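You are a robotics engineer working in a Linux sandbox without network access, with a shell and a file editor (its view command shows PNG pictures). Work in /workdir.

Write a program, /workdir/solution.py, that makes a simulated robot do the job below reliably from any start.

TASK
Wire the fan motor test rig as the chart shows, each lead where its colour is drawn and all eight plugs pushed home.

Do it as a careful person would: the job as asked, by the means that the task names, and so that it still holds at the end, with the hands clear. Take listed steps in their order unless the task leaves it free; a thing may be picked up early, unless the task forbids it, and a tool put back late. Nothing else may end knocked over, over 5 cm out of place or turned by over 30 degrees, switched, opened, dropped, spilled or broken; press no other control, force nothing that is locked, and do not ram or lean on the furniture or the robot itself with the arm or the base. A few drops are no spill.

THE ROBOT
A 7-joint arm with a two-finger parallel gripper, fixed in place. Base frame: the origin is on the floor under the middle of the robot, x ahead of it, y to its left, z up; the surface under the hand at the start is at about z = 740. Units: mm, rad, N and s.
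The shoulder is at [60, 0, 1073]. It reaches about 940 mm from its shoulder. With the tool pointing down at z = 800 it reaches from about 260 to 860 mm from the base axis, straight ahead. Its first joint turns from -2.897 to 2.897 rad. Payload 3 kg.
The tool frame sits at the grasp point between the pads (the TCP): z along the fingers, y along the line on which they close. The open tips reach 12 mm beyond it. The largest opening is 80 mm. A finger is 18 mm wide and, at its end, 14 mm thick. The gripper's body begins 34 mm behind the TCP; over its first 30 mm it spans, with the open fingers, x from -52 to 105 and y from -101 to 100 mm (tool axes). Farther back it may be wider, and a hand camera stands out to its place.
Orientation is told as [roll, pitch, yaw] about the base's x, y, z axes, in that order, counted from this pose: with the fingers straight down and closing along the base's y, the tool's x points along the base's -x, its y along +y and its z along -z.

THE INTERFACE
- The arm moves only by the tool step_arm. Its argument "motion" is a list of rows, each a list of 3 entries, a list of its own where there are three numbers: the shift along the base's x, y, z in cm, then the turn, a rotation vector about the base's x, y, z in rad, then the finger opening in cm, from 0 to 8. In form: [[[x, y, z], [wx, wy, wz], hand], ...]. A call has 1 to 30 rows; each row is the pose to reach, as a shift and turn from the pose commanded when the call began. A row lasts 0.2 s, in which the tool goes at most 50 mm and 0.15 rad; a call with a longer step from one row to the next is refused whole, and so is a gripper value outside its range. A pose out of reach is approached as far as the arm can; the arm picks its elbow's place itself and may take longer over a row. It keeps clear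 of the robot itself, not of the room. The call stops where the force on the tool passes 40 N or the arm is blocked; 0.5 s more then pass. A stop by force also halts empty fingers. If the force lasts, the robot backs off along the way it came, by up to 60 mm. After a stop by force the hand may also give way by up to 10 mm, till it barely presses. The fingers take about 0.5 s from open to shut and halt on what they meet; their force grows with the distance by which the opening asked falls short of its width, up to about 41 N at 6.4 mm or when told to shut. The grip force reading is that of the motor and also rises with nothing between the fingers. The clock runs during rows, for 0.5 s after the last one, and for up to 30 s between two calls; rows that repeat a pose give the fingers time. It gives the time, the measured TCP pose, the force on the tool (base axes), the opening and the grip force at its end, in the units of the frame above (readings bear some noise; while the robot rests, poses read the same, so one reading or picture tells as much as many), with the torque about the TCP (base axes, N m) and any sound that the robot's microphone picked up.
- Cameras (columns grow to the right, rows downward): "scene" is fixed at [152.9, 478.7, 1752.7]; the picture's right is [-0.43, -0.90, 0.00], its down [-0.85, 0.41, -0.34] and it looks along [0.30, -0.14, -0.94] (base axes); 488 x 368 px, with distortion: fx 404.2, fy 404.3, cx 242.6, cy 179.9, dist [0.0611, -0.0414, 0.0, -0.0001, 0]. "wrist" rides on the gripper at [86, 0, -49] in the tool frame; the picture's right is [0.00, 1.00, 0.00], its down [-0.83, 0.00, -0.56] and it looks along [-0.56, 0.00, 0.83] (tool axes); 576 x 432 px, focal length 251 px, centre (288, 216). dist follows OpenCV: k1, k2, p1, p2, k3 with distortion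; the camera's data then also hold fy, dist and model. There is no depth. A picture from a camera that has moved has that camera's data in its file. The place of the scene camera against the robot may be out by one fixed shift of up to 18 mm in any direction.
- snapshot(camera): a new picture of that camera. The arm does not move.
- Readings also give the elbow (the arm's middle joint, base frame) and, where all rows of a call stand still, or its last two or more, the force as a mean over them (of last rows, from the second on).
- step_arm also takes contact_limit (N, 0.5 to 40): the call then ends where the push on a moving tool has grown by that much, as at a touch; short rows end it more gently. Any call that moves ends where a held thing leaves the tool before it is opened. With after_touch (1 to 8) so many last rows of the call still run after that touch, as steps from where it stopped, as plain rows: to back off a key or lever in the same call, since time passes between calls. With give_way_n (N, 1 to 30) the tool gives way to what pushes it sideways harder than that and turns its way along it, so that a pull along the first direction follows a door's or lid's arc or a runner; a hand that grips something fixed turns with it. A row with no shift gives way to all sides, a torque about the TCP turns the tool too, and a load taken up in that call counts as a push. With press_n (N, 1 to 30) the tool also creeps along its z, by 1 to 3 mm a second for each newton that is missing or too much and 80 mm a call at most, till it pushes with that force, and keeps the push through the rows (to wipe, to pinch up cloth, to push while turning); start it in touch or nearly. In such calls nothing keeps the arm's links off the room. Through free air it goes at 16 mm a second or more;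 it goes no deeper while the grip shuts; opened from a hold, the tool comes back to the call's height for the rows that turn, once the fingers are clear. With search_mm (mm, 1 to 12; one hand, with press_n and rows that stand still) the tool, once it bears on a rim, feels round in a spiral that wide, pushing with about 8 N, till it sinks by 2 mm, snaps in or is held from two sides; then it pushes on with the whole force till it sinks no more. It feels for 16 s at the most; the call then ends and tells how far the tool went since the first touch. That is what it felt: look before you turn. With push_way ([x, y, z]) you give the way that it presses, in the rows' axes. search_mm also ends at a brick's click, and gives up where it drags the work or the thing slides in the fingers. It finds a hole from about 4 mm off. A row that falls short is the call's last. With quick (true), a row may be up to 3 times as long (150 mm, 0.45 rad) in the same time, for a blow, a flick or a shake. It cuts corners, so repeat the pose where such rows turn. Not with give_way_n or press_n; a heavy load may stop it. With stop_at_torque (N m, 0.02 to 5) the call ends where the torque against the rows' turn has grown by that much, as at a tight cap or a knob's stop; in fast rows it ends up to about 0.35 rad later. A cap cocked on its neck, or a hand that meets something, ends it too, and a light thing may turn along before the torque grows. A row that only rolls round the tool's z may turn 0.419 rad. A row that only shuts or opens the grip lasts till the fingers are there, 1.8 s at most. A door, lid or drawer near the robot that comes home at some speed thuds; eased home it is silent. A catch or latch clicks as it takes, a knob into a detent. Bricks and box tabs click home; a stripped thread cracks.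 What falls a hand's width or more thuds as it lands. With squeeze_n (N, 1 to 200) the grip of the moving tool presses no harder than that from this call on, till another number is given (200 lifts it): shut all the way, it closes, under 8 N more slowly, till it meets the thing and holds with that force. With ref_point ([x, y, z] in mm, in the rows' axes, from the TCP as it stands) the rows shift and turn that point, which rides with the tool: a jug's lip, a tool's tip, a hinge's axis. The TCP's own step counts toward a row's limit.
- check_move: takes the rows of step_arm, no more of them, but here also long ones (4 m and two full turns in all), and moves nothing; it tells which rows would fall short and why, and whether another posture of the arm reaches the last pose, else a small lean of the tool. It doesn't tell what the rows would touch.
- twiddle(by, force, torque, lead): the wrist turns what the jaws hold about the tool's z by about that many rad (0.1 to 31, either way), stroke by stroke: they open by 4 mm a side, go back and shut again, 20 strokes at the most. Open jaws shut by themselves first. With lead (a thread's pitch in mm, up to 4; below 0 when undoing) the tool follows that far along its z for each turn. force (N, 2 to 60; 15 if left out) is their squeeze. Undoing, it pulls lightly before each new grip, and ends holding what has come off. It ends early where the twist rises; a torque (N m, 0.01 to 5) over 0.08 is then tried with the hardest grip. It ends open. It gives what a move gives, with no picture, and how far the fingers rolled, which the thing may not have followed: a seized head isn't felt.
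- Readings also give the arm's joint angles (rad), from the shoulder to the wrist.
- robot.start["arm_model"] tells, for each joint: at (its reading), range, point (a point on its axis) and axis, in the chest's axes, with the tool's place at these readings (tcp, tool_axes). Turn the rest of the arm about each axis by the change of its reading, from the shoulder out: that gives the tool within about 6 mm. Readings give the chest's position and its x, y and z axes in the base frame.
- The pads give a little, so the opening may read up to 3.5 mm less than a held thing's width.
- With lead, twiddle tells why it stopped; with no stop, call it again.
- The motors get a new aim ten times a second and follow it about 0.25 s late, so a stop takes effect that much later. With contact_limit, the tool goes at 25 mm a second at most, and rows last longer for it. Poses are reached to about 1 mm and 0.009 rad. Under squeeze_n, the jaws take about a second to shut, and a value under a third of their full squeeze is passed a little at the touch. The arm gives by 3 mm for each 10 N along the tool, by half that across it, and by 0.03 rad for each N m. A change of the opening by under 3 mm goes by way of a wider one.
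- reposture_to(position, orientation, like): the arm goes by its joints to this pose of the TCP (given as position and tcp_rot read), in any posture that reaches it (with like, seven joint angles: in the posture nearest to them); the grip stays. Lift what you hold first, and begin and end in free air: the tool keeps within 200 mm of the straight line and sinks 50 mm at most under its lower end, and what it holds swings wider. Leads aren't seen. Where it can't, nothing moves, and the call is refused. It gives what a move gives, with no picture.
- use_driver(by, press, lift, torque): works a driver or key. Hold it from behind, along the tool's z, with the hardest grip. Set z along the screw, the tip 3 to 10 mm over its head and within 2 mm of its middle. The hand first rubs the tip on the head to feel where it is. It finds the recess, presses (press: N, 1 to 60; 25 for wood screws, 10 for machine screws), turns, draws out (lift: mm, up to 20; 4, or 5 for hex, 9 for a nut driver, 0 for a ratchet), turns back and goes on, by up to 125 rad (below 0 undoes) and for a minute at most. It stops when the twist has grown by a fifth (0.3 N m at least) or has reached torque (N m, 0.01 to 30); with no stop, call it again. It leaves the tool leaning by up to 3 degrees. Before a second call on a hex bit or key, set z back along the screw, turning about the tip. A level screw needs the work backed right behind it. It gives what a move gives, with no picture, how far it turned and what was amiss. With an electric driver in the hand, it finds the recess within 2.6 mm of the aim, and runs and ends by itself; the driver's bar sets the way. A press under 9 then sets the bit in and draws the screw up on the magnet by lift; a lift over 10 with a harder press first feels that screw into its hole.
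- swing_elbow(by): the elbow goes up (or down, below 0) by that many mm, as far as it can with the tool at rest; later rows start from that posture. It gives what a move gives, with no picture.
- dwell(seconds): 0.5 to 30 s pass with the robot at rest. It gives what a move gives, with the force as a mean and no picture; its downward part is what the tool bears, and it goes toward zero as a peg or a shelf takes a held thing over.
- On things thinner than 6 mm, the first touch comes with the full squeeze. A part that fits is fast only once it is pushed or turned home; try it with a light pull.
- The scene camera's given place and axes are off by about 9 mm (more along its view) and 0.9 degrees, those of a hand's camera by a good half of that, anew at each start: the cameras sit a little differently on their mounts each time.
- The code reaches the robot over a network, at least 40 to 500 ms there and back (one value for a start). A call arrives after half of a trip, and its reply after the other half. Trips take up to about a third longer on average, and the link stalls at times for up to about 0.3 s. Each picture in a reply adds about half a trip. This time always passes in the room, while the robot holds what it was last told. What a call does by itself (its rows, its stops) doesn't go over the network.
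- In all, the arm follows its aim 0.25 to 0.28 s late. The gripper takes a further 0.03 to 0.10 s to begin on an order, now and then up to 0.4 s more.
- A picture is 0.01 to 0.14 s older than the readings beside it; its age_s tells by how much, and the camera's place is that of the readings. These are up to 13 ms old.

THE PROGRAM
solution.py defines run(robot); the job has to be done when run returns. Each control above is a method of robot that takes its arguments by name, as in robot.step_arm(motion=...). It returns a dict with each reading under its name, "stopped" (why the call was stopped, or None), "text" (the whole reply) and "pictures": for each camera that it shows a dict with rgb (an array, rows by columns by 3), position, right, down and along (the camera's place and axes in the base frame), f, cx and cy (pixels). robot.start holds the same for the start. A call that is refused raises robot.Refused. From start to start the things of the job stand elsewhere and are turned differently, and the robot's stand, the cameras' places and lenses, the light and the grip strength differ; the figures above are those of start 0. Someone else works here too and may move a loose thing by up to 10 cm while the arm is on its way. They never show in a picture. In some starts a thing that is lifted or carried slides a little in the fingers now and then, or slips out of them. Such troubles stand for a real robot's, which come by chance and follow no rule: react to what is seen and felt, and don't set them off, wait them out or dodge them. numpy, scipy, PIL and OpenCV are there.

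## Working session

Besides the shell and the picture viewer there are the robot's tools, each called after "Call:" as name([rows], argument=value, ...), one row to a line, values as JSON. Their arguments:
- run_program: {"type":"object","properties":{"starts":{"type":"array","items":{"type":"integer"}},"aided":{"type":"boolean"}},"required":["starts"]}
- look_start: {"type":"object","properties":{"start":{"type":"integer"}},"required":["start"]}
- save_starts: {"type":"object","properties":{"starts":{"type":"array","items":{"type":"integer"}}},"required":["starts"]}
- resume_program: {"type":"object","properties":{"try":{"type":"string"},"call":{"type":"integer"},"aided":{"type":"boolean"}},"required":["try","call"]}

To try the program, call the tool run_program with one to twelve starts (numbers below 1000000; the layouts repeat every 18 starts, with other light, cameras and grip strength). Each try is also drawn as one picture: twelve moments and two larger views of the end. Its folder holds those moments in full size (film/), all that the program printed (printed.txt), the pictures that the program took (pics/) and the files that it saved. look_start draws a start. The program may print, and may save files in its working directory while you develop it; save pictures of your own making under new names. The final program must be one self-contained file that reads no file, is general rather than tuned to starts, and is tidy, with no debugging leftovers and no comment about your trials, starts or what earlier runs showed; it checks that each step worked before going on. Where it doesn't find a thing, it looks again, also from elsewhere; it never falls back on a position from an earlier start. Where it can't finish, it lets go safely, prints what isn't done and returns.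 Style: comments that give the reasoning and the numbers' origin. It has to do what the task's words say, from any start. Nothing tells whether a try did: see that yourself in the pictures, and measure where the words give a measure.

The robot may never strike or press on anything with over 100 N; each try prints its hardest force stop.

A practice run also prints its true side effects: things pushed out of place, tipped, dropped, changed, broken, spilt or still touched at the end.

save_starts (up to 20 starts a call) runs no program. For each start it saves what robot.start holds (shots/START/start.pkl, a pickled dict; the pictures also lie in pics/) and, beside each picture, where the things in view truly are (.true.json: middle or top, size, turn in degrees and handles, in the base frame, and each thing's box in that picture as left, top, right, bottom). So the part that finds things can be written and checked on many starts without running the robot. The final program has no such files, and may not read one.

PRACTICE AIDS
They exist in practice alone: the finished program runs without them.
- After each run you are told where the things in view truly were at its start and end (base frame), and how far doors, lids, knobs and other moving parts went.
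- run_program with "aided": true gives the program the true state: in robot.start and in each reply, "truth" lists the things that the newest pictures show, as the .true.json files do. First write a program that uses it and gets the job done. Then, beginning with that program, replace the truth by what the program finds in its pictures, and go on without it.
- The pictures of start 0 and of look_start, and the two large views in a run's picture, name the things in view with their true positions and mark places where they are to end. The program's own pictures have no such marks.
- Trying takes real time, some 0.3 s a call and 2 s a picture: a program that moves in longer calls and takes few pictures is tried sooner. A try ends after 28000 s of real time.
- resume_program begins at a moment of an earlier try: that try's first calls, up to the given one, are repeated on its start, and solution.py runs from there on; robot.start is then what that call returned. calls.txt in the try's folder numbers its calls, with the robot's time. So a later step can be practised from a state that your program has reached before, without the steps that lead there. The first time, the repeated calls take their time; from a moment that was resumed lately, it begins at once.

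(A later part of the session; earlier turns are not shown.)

```bash
cd /workdir; grep -v "rough" runs/013_start0/log.txt | cut -c1-190 | head -75
```

```text
[34 65s] STEP fetch red c2.5 at[-103  352   26] h72 t0 hang65(hid0) end[-51 376   7] pz30.5 spot[-215.  200.] 
[41 79s]   take True w 2.5 off [ 0.1  1.  -0.5]
[44 102s]   set_down [-215.   252.2   30. ] w 2.5
[47 106s]   -> True q [ 1.1  0.2  0.1  2.3 -0.   0.6 -0.8]
[68 142s] STEP move red c2.1 at[-155  253    7] h80 t0 a90 q0.73 s1.8 to[-221.  177.   15.] err[-1.4  0.9  0. ] dt0
[75 156s]   take True w 0.0 off [0.6 0.6 1.1]
[78 160s]   -> False q [ 0.9  0.3  0.2  2.1 -0.1  0.7 -0.9]
[101 198s] STEP move red c2.3 at[-156  308    7] h121 t0 a90 q0.72 s1.8 to[-222.  217.   15.] err[-1.6  1.5  0. ] dt0
[109 214s]   take True w 12.9 off [-0.3 -0.9  1.1]
[115 233s]   -> True q [ 0.4  0.2  0.7  2.4 -0.3  0.6 -2.2]
[138 270s] STEP insert red c1.6 at[-231  219    7] h-20 t35 a55 q0.70 s1.6 sock1 h-40 err[-1.3  0.3 -0. ] dt0
[145 284s]   take True w 13.3 off [ 0.8  0.4 -0.7]
[151 300s]   held q0.00 shift[0. 0. 0.] turn[0. 0. 0.] err[-2.4  1.2 -0.7] dt0
[151 300s]   plug_in False
[154 302s]   held q0.00 shift[0. 0. 0.] turn[0. 0. 0.] err[-2.3  1.1 -0.6] dt0
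[154 302s]   plug_in False
[157 305s]   held q0.00 shift[0. 0. 0.] turn[0. 0. 0.] err[-2.3  1.1 -0.6] dt0
[157 305s]   plug_in False
[164 325s]   -> False q [ 1.3  0.5 -0.2  1.8  0.3  1.4  0.2]
[189 365s] STEP insert red c1.7 at[-232  260    7] h3 t42 a48 q0.72 s1.7 sock1 h-40 err[-1.4  0.8  0. ] dt0
[196 378s]   take True w 13.2 off [0.8 0.3 0.2]
[202 395s]   held q0.00 shift[0. 0. 0.] turn[0. 0. 0.] err[-2.1  2.4 -0.9] dt0
[202 395s]   plug_in False
[205 397s]   held q0.00 shift[0. 0. 0.] turn[0. 0. 0.] err[-1.9  2.1 -1. ] dt0
[205 397s]   plug_in False
[208 400s]   held q0.00 shift[0. 0. 0.] turn[0. 0. 0.] err[-1.9  2.1 -1. ] dt0
[208 400s]   plug_in False
[215 420s]   -> False q [ 1.1  0.5 -0.1  1.8  0.2  1.5  0.2]
[238 458s] STEP fetch yellow c2.8 at[-95 303  30] h33 t0 hang35(hid0) end[-83 320   7] pz34.9 spot[-215.  240.] 
[245 470s]   take True w 2.2 off [ 0.4 -0.2  1.4]
[248 486s]   set_down [-215.   211.5   30. ] w 2.2
[251 491s]   -> True q [ 1.1  0.2  0.1  2.4 -0.   0.6 -0.2]
[280 536s] STEP fetch red c3.0 at[-127  114   36] h21 t0 hang141(hid0) end[-39 210   7] pz39.6 spot[-215.   20.] 
[287 548s]   take True w 2.4 off [-0.6  1.  -0.2]
[290 579s]   set_down [-215.   133.1   30. ] w 2.4
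[293 584s]   -> True q [ 0.9  0.1  0.1  2.4 -0.   0.6 -0.2]
[316 618s] STEP move yellow c2.1 at[-177  269    7] h15 t0 a90 q0.71 s1.9 to[-222.  220.   15.] err[-1.8  0.7 -2. ] dt0
[323 630s]   take True w 13.1 off [ 0.6  0.5 -0.4]
[329 648s]   -> True q [ 1.   0.2  0.2  2.4 -0.1  0.6  0.4]
[358 695s] STEP move red c2.2 at[-132  170    7] h-8 t0 a90 q0.74 s3.9 to[-218.    0.   15.] err[-1.5  1.2 -1. ] dt0
[365 706s]   take True w 13.1 off [ 1.7 -0.7  0.5]
[371 729s]   -> True q [ 0.5  0.1  0.2  2.5 -0.   0.6 -0.1]
[398 771s] STEP insert red c1.3 at[-229    2    7] h-5 t41 a48 q0.75 s2.0 sock2 h39 err[-0.7  1.4 -2. ] dt-5
[405 783s]   take True w 13.2 off [ 0.2 -1.7 -0.8]
[411 801s]   held q0.99 shift[ 0.  -0.1 -0. ] turn[-0.   1.7 -0.1] err[-0.2  1.2 -0.8] dt-2
[413 803s]   held q0.00 shift[0. 0. 0.] turn[0. 0. 0.] err[-0.2  2.4 -0.1] dt-2
[413 803s]   plug_in False
[416 806s]   held q0.00 shift[0. 0. 0.] turn[0. 0. 0.] err[-0.   2.1 -0.7] dt-2
[416 806s]   plug_in False
[419 808s]   held q0.00 shift[0. 0. 0.] turn[0. 0. 0.] err[-0.   2.  -0.7] dt-2
[419 808s]   plug_in False
[426 829s]   -> False q [0.4 0.5 0.3 1.9 0.1 1.4 0.3]
[453 870s] STEP insert red c1.8 at[-230   41    7] h-14 t42 a48 q0.75 s1.9 sock2 h39 err[-1.1  1.6 -1. ] dt0
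[459 878s]    stop: stopped in row 5: the force on the tool changed by as much as was aske | None F [0.6, -0.3, 1.2] w 25.8 went None
[460 881s]   take True w 12.9 off [-0.4 -1.6  1.2]
[466 899s]   held q0.00 shift[0. 0. 0.] turn[0. 0. 0.] err[-2.8 -0.6 -1.6] dt0
[466 899s]   plug_in False
[469 901s]   held q0.00 shift[0. 0. 0.] turn[0. 0. 0.] err[-2.8 -0.6 -1.6] dt0
[469 901s]   plug_in False
[472 903s]   held q0.00 shift[0. 0. 0.] turn[0. 0. 0.] err[-3.2 -1.  -1.7] dt0
[472 903s]   plug_in False
[479 924s]   -> False q [ 0.4  0.5  0.4  1.9 -0.2  1.5  0.1]
[504 962s] STEP insert yellow c3.3 at[-232  221    7] h13 t41 a48 q0.66 s1.7 sock0 h-49 err[-1.2  0.5 -2. ] dt0
[511 974s]   take True w 13.0 off [-0.2 -1.   1.1]
[517 992s]   held q0.00 shift[-0.7  0.1 -0.6] turn[ 0.1  0.1 -0.2] err[-2.   2.8 -0.5] dt0
[517 992s]   plug_in False
[520 994s]   held q0.00 shift[-0.7  0.1 -0.6] turn[ 0.2  0.2 -0.2] err[-2.   2.8 -0.4] dt0
[520 994s]   plug_in False
[523 996s]   held q0.00 shift[-0.7  0.1 -0.6] turn[ 0.2  0.2 -0.2] err[-2.   2.8 -0.4] dt0
[523 996s]   plug_in False
[530 1017s]   -> False q [1.2 0.7 0.  1.5 0.3 1.6 0.4]
[559 1064s] STEP move red c2.4 at[-209   98    7] h30 t0 a90 q0.76 s2.1 to[-222.   40.   15.] err[-1.6  1.  -1. ] dt0
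[566 1076s]   take True w 13.0 off [-0.8 -0.2  1.3]
[572 1094s]   -> True q [ 0.7  0.1  0.1  2.5 -0.   0.6  0. ]
[597 1134s] STEP insert yellow c2.0 at[-234  334    7] h15 t34 a55 q0.77 s1.7 sock0 h-49 err[-1.6  0.6 -1. ] dt0
```

```bash
cd /workdir && cat > fails.py <<'E'
import sys,glob,re
for d in sorted(glob.glob(f'runs/{sys.argv[1]}_*')):
    t=open(d+'/log.txt').read().split('STEP ')[1:]
    for b in t:
        L=b.split('\n'); k=[i for i,l in enumerate(L) if '  -> ' in l]
        if not k: continue
        L=L[:k[0]+1]
        if '-> False' in L[-1] and (len(sys.argv)>2 or not any('q0.00' in l for l in L)):
            def sh(l):
                l=re.sub(r'^\[(\d+) \d+s\]\s*','',l); l=re.sub(r'stop: stopped in row \d+: ','',l); l=l.replace('the force on the tool changed by as much as was aske','CONTACT').replace('| None','').replace('went None','')
                return re.sub(r'\s+',' ',l)[:110]
            print(d.split('start')[1],L[-1].split()[0][1:],re.sub(r'\s+',' ',L[0])[:62],'::','; '.join(sh(l) for l in L[1:-1])[:330])
E
python fails.py 013 | head -70
```

```text
0 78 move red c2.1 at[-155 253 7] h80 t0 a90 q0.73 s1.8 to[-221. 17 :: take True w 0.0 off [0.6 0.6 1.1]
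0 696 insert yellow c2.2 at[-231 185 9] h-2 t40 a48 q0.77 s1.7 sock0 :: CONTACT F [-0.4, -0.5, 2.4] w 25.9 ; take False w 25.9 off [-0.6 -0.6 11.4]
0 915 insert red c2.8 at[-230 345 10] h41 t43 a42 q0.66 s1.6 sock1 h :: take True w 13.3 off [-0.5 1. -1.3]; held q0.95 shift[-2.3 0.2 0.4] turn[-0.1 -1.6 0.2] err[0.2 2.4 0.2] dt-8; held q0.86 shift[-0.9 0. 1. ] turn[-0. -1.3 0.1] err[1.4 3.6 0.1] dt-10; CONTACT F [-0.3, -0.6, 1.2] w 13.3 ; pressed [ 0.4 199.8 98.7] [-0.44, -0.41, 7.78]; plug_in False; held q0.89 shift[-0.7 -0. 0.7] turn[ 0.1 -0.5 
1 85 insert yellow c2.7 at[-73 52 38] h65 t20 a48 q0.69 s1.7 sock0  :: take True w 17.7 off [0.9 0.7 0.4]
1 856 insert black c2.0 at[-215 -266 15] h35 t21 a42 q0.51 s0.7 sock :: take True w 18.2 off [-1. -0.7 0.8]
1 1194 move black c2.6 at[-246 -242 7] h19 t19 a70 q0.52 s1.7 to[-217 :: take True w 18.5 off [-0. 2.2 0.6]
1 1428 fetch black c4.4 at[-254 -125 60] h41 t0 hang20(hid20) end[-25 :: take True w 0.0 off [1.1 0.5 0. ]
1 1507 fetch black c4.7 at[-249 -127 64] h-92 t0 hang20(hid20) end[-2 :: not seen; take False w 14.7 off [-0.7 -0.7 44.4]
1 1730 fetch black c4.2 at[-225 -198 43] h-43 t0 hang170(hid170) end[ :: take True w 0.3 off [-0.9 -1.2 0.1]
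1 1770 fetch black c5.7 at[-226 -193 37] h34 t0 hang215(hid170) end[- :: take True w 0.0 off [ 1.5 -0.7 -0.6]
1 1810 fetch black c4.6 at[-238 -199 32] h9 t24 hang170(hid170) end[- :: take True w 0.0 off [-1.3 0.6 1.2]
10 59 insert black c1.0 at[ -85 -116 37] h-75 t17 a15 q0.45 s1.1 soc :: CONTACT F [-1.2, 0.3, 0.5] w 25.8 ; take True w 13.7 off [-0.1 0.2 0.6]; held q0.82 shift[-4.1 -0.3 2.9] turn[-0.1 -6.4 0.2] err[-3.1 9. -3.5] dt3; held q0.86 shift[-0.2 -0. 0.3] turn[ 0.1 -0.3 0.2] err[-3. 9.1 -4.9] dt-8; pressed [ -0.2 -256.4 96.1] [-0.65, 0.34, 7.67]; pressed [ 0.9 -257.3 95.8] [-2.86, 6.27, 22.72]; plug_in F
10 213 insert blue c1.9 at[-233 -58 10] h-8 t39 a48 q0.75 s1.4 sock6  :: take True w 18.1 off [ 0.3 -1.1 2. ]
10 378 move blue c2.2 at[-234 -58 9] h-9 t1 a90 q0.75 s0.9 to[-220. - :: take True w 17.9 off [ 0.2 -0.2 -1.2]
10 408 fetch blue c2.5 at[-271 -96 8] h109 t0 hang74(hid0) end[-241 - :: CONTACT F [-0.5, 0.0, 0.8] w 14.8 ; take False w 14.8 off [1.7 0.6 2.5]
10 1025 fetch black c3.0 at[-215 -91 15] h116 t0 hang70(hid20) end[-18 :: CONTACT F [0.4, -0.2, 0.3] w 15.2 ; take False w 15.2 off [0.1 0.8 5.5]
10 1177 fetch black c3.2 at[-265 -135 4] h116 t0 hang130(hid20) end[-2 :: CONTACT F [-0.9, 0.7, 0.5] w 14.7 ; take False w 14.7 off [-1. 1.1 3.4]
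10 1300 fetch black c3.8 at[-183 -222 31] h-31 t0 hang42(hid20) end[-1 :: take True w 0.0 off [1.3 0.4 1.1]
10 1630 fetch blue c3.4 at[-183 -117 53] h5 t0 hang63(hid0) end[-195 - :: take True w 2.7 off [ 0.2 -0.7 -0.3]; CONTACT F [6.0, 1.5, -2.7] w 2.7 ; set_down [-199.3 -195.4 150.3] w 2.7; CONTACT F [-1.1, 0.5, 5.0] w 2.7 
13 74 insert yellow c-0.8 at[-86 44 40] h-8 t12 a15 q0.71 s2.7 sock4 :: take True w 13.5 off [ 0.3 0. -0.3]; held q0.72 shift[ 0.2 -0.2 1.2] turn[-0.5 3.9 0.7] err[-2.4 0.1 0.1] dt1; held q0.79 shift[ 0.3 0. -0.8] turn[ 0.4 3.6 -0.2] err[-2.8 0.3 1. ] dt-2; CONTACT F [-0.5, -0.2, 0.7] w 13.4 ; pressed [ -1.2 -46.1 97.2] [-0.27, -0.66, 7.77]; plug_in False; held q0.76 shift[-1.7 -0. -0.5] turn[ 0.3 -
13 1226 move red c2.5 at[-236 254 7] h43 t0 a90 q0.69 s1.9 to[-220. 18 :: take True w 13.4 off [ 0.1 0. -0.6]; the held thing left the tool; the commanded pose is F [1.3, -0.4, -1.1] w 0.0 ; set_down [-228.2 261. 110.3] w 0.0
13 1670 insert yellow c2.4 at[-172 13 13] h-31 t18 a55 q0.70 s1.1 sock :: take True w 18.7 off [ 0.6 0.5 -0.4]
13 1785 insert yellow c1.7 at[-180 93 16] h-21 t22 a42 q0.75 s1.5 sock :: take True w 19.1 off [ 0.4 -0.3 0.2]
15 130 insert yellow c1.0 at[-234 -339 18] h-13 t17 a42 q0.74 s1.9 so :: take True w 13.3 off [1. 0.9 0.7]; held q0.75 shift[-1.5 -0.4 3.1] turn[-0.1 -3.2 -0.1] err[ 1.2 -3.3 -0.5] dt0; held q0.60 shift[-2.6 -0.1 1.9] turn[-0.2 -1.3 0.1] err[ 3.2 -6.3 -0.5] dt-4; CONTACT F [0.2, 0.2, 0.2] w 13.3 ; pressed [ -3.6 -40.9 101.6] [-0.07, -0.51, 7.85]; plug_in False; held q0.79 shift[-0.2 0.4 0.9] turn[-0.
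15 360 insert black c2.1 at[-247 -235 7] h88 t42 a48 q0.67 s1.3 sock3 :: CONTACT F [0.5, -0.1, 2.1] w 26.1 ; take False w 26.1 off [-0.3 -0.1 13.9]
15 397 move black c3.4 at[-240 -229 7] h89 t0 a90 q0.69 s1.5 to[-219. :: take True w 18.1 off [ 0.1 -0.1 0.5]
15 429 fetch red c2.9 at[-45 285 19] h184 t0 hang53(hid0) end[ 1 296  :: CONTACT F [0.2, 0.3, -0.2] w 14.9 ; take False w 14.9 off [0.3 0.3 4.2]
15 562 insert black c3.2 at[-244 -194 7] h92 t34 a55 q0.59 s1.0 sock7 :: take True w 18.2 off [ 0.8 -0.4 -0. ]
15 1124 insert red c2.6 at[-247 202 12] h-30 t33 a48 q0.64 s1.0 sock2  :: take True w 18.5 off [-0.3 0.3 1.6]
15 1331 move red c2.0 at[-215 259 14] h-14 t28 a90 q0.66 s1.1 to[-228. :: take True w 18.2 off [0.2 1.4 0.8]
15 1361 move red c2.6 at[-216 262 14] h167 t6 a110 q0.67 s1.1 to[-222. :: take True w 18.4 off [-1.1 -0.5 -1. ]
15 1457 insert red c2.2 at[-243 130 17] h-10 t44 a48 q0.67 s0.7 sock1  :: take True w 18.5 off [ 0.2 1.5 -0.7]
15 1487 move red c2.5 at[-244 132 17] h171 t23 a70 q0.68 s0.6 to[-220. :: take True w 18.5 off [0.1 0.9 0. ]
15 1632 move red c2.9 at[-246 134 17] h175 t18 a110 q0.68 s0.7 to[-220 :: take True w 17.7 off [ 0.1 1.2 -0.6]
2 57 insert red c-0.3 at[-60 220 38] h26 t6 a15 q0.72 s2.6 sock1 h- :: take True w 13.7 off [ 0.1 -0.4 0.1]; held q0.84 shift[-0.9 -0. 1. ] turn[ 0.3 11.2 -0.3] err[-1.2 1.8 0.3] dt10; held q0.79 shift[-2.6 0.1 2.6] turn[ 0.1 -2.4 -0.7] err[ 2.4 -1.3 -1.5] dt-8; it sank and bears again, or is held from two sides; F [1.7, 0.6, 0.9] w 13.6 went [-0.2, 0.0, -9.4]; pressed [ -7.1 215.1 86.9] [-1.09, -1
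2 257 fetch red c3.4 at[-96 182 24] h24 t0 hang92(hid0) end[-13 178  :: take True w 2.7 off [ 0.2 0.5 -0.4]; CONTACT F [-0.5, 0.3, -4.3] w 2.7 ; set_down [-25.7 178.2 165. ] w 2.7
2 291 fetch red c2.8 at[-67 175 92] h176 t0 hang91(hid0) end[-15 178 :: take True w 2.6 off [-0.6 -0. -0.5]; CONTACT F [0.1, 3.5, -4.0] w 2.6 ; set_down [-91.6 156.7 173.6] w 2.6
2 569 insert red c1.5 at[-237 142 20] h-27 t5 a48 q0.73 s1.7 sock2 h :: take True w 17.8 off [0.6 0.5 0.1]
2 1015 insert red c2.7 at[-261 188 9] h-58 t43 a48 q0.70 s1.4 sock2 h :: CONTACT F [0.2, -0.2, 1.0] w 26.2 ; take True w 2.7 off [ 0.6 -0.1 2.9]
2 1160 insert blue c3.0 at[-170 -285 7] h135 t41 a48 q0.80 s1.3 sock5 :: check: would fall short: row 1 (row 1: joint 6 at its end (1 is at the shoulder); short by 70.0 mm and 0.0 rad; take False w 26.5 off [ 0.2 0.4 134.4]
2 1432 move black c2.7 at[-162 -145 7] h-7 t0 a90 q0.56 s0.7 to[-222. :: CONTACT F [-0.3, -0.2, 1.6] w 26.5 ; take True w 3.0 off [ 0.4 -0.1 2.9]
2 1466 fetch black c3.0 at[-245 -14 68] h80 t0 hang78(hid0) end[-234  :: take True w 0.1 off [ 0.5 0.1 -0. ]
2 1500 fetch black c3.5 at[-244 -13 68] h-89 t0 hang77(hid0) end[-234 :: take True w 0.2 off [ 0.9 -0.9 0.8]
3 57 insert yellow c2.4 at[-59 -12 44] h42 t24 a42 q0.49 s1.3 sock4 :: take True w 13.0 off [-0. 0.2 -0.3]; held q0.73 shift[-0.5 0.1 0.9] turn[ 0.1 -0.7 -0.1] err[-1.8 -0.6 0.6] dt-2; held q0.49 shift[-0.2 0. 0.4] turn[-0.1 -1. 0.1] err[-1.4 -0.5 -0.3] dt-1; CONTACT F [-0.7, 0.0, 0.9] w 12.9 ; it sank and bears again, or is held from two sides; F [1.7, 0.8, 1.5] w 12.9 went [-1.5, -0.8, -4.3]; pre
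3 83 insert red c2.4 at[-126 338 7] h211 t41 a48 q0.73 s2.0 sock1 h :: check: would fall short: row 1 (row 1: joint 6 at its end (1 is at the shoulder); short by 88.0 mm and 0.0 rad; take False w 25.9 off [ 0. 0.1 134.3]
3 285 insert red c2.4 at[-211 157 7] h190 t47 a42 q0.73 s1.9 sock2 h :: check: would fall short: row 1 (row 1: joint 5 at its end (1 is at the shoulder); short by 41.0 mm and 0.0 rad; take False w 25.9 off [ 0.7 0.6 134.2]
3 358 move red c2.5 at[-206 76 15] h114 t18 a110 q0.70 s2.2 to[-225. :: take True w 13.3 off [ 0.3 0.3 -0.2]; the force on the tool changed by as much as was ask F [0.3, 1.6, 4.9] w 13.3 ; set_down [-224.2 117.7 26.8] w 13.3
3 657 fetch blue c5.1 at[ -67 -360 43] h128 t0 hang161(hid0) end[ -8 :: take True w 0.0 off [-0.2 -0.1 0.1]
5 60 insert yellow c2.7 at[-30 -10 37] h-88 t17 a15 q0.75 s2.7 sock :: take True w 13.2 off [-0.7 1.5 0.1]; held q0.88 shift[-6.8 -0. 7.8] turn[ 0.1 -12.6 0.1] err[ 5.4 5.9 -3.3] dt12; held q0.90 shift[-0.4 -0. 0.3] turn[0.1 0.7 0. ] err[ 4.6 5. -4.8] dt-12; pressed [ -0.1 245.1 101.2] [-0.29, -0.4, 7.68]; pressed [ 0.5 245.1 100.8] [-4.52, -1.47, 22.5]; plug_in False; short [ -3. 243.2 112.6] want
5 132 move red c2.4 at[-170 232 7] h169 t0 a90 q0.61 s1.9 to[-220. 1 :: CONTACT F [0.6, -0.2, 0.0] w 26.0 ; take False w 26.0 off [-0.1 0.3 3.8]
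5 162 move red c2.4 at[-170 234 7] h-10 t0 a90 q0.61 s1.9 to[-222. 1 :: CONTACT F [0.9, -0.7, 0.3] w 25.9 ; take False w 25.9 off [ 1.5 -0.3 4.1]
5 325 move yellow c2.1 at[-227 -33 9] h19 t0 a90 q0.74 s1.6 to[-221. :: CONTACT F [-0.7, -0.1, 1.8] w 26.2 ; take False w 26.2 off [-0.8 -0.9 15.6]
5 784 move red c2.6 at[-192 225 10] h-29 t11 a90 q0.67 s1.8 to[-222. :: CONTACT F [0.1, 0.0, 1.2] w 25.5 ; take False w 25.5 off [-1.9 2.5 -0.1]
5 890 fetch black c3.5 at[ -64 -377 48] h132 t24 hang52(hid0) end[ - :: take True w 0.0 off [1.3 1.8 0.3]
5 975 insert yellow c2.0 at[-201 30 7] h120 t41 a48 q0.71 s1.5 sock4 :: CONTACT F [-0.1, -1.2, -0.3] w 26.5 ; take True w 13.2 off [-0.3 -0.3 0.5]; short [-34.2 -58.2 130.4] wanted [ -6.7 -58.7 129. ] [-0.1 1.1 0.7 1.3 -2.8 -0.6 1.7]; short [-47.1 -41.8 128.4] wanted [-216. 180. 25.3] [-0. 1. 0.6 1.4 -2.8 -0.6 1.8]; set_down [-47.1 -41.8 128.4] w 13.2; CONTACT F [-0.2, -0.8, -0.7] w 13.2 
5 1197 move blue c2.5 at[-169 -131 11] h79 t7 a110 q0.65 s1.4 to[-222 :: take True w 13.1 off [ 0.8 -1.6 1.1]; the force on the tool changed by as much as was ask F [-1.5, 0.5, 2.5] w 13.1 ; set_down [-219.3 15.6 30.4] w 13.1; CONTACT F [-0.1, -0.1, 3.7] w 13.1 
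5 1611 insert blue c2.5 at[-184 154 22] h151 t35 a15 q0.63 s1.1 sock5 :: take True w 18.8 off [-1.1 -0.2 -0.8]
5 1698 insert blue c2.9 at[-184 148 24] h180 t16 a42 q0.61 s2.2 sock5 :: take True w 16.4 off [-0.1 -2.3 6.5]
5 1737 move black c3.4 at[-146 -99 9] h-29 t3 a90 q0.73 s0.8 to[-220. :: take True w 17.9 off [ 2.8 -0.7 0.6]
6 80 insert yellow c-0.6 at[-41 -33 36] h-4 t23 a30 q0.70 s2.5 sock :: CONTACT F [0.6, -0.5, 0.5] w 26.1 ; take False w 26.1 off [ 0.7 -1.7 14.6]
6 668 move yellow c1.9 at[-226 -348 9] h-87 t1 a90 q0.81 s1.4 to[-22 :: take True w 18.0 off [-1.1 -0.3 -1.6]
6 702 move yellow c2.4 at[-228 -347 9] h92 t17 a110 q0.85 s1.5 to[-2 :: take True w 17.3 off [1.2 0.5 0.2]
6 766 insert yellow c2.6 at[-239 -96 7] h77 t42 a48 q0.67 s1.9 sock4 :: CONTACT F [-0.2, 0.9, 3.7] w 25.6 ; take False w 25.6 off [ 1. -0.7 14. ]
6 894 fetch black c3.4 at[-92 -32 35] h-41 t0 hang188(hid20) end[ -3 :: take True w 2.2 off [0.6 1.1 0.8]; the force on the tool changed by as much as was ask F [0.9, 5.4, -4.0] w 2.4 ; set_down [-185.2 -102.5 273.3] w 2.4
6 1435 fetch red c3.5 at[-91 209 31] h159 t0 hang147(hid0) end[-57 24 :: take True w 2.4 off [-1.1 0.3 0.1]; CONTACT F [3.1, -0.9, -2.7] w 2.4 ; set_down [-74.5 223.4 140.1] w 2.4
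6 1469 fetch red c2.7 at[-87 238 34] h17 t0 hang57(hid0) end[-60 243  :: take True w 2.6 off [0.8 1. 1.2]; CONTACT F [4.3, -1.5, -2.8] w 2.6 ; set_down [-59.5 241.3 141.7] w 2.6
6 1504 fetch red c2.9 at[-104 220 54] h69 t0 hang79(hid0) end[-57 257 :: take True w 1.9 off [-0.4 -0.2 0.4]; CONTACT F [5.3, -2.0, -3.6] w 1.9 ; set_down [-94.3 267.8 165.5] w 1.9
6 1539 fetch red c4.1 at[-82 168 30] h-6 t0 hang209(hid170) end[-115  :: take True w 2.4 off [ 0.6 -0.5 0.3]; CONTACT F [4.0, 0.3, -3.6] w 2.3 ; set_down [-125.6 212.2 293.6] w 2.3
6 1574 fetch red c2.9 at[-85 228 72] h133 t0 hang57(hid0) end[-95 253 :: take True w 2.8 off [-0.4 -0.1 -0.1]; CONTACT F [4.2, -1.1, -1.2] w 2.8 ; set_down [-88. 232.4 104.8] w 2.8
6 1608 fetch red c2.6 at[-53 207 80] h-51 t0 hang94(hid0) end[-95 249 :: take True w 2.7 off [-0.6 -0.2 0.3]; CONTACT F [3.8, -1.8, -1.3] w 2.7 ; set_down [-54.4 206.3 100.7] w 2.7
```

```bash
cd /workdir && ls && wc -l src/*
```

```text
ba0.py
build.sh
cache
dev.py
exp1.py
exp2.py
fails.py
h.npy
lib0.py
m1.py
m2.py
mkcache.py
mont.py
pics
runs
short.py
shots
solution.py
src
start0
t10.py
t11.py
t12.py
t13.py
t14.py
t15.py
t16.py
t17.py
t18.py
t2.py
t3.py
t4.py
t5.py
t6.py
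t7.py
t8.py
t9.py
t_cal.py
t_rig.py
t_view.py
v
   94 src/a_base.py
  135 src/b_rig.py
  150 src/c_sight.py
  244 src/d_plug.py
   54 src/e_cable.py
  128 src/f_arm.py
  137 src/g_room.py
  205 src/h_plan.py
  347 src/i_job.py
  100 src/z_debug.py
 1594 total
```

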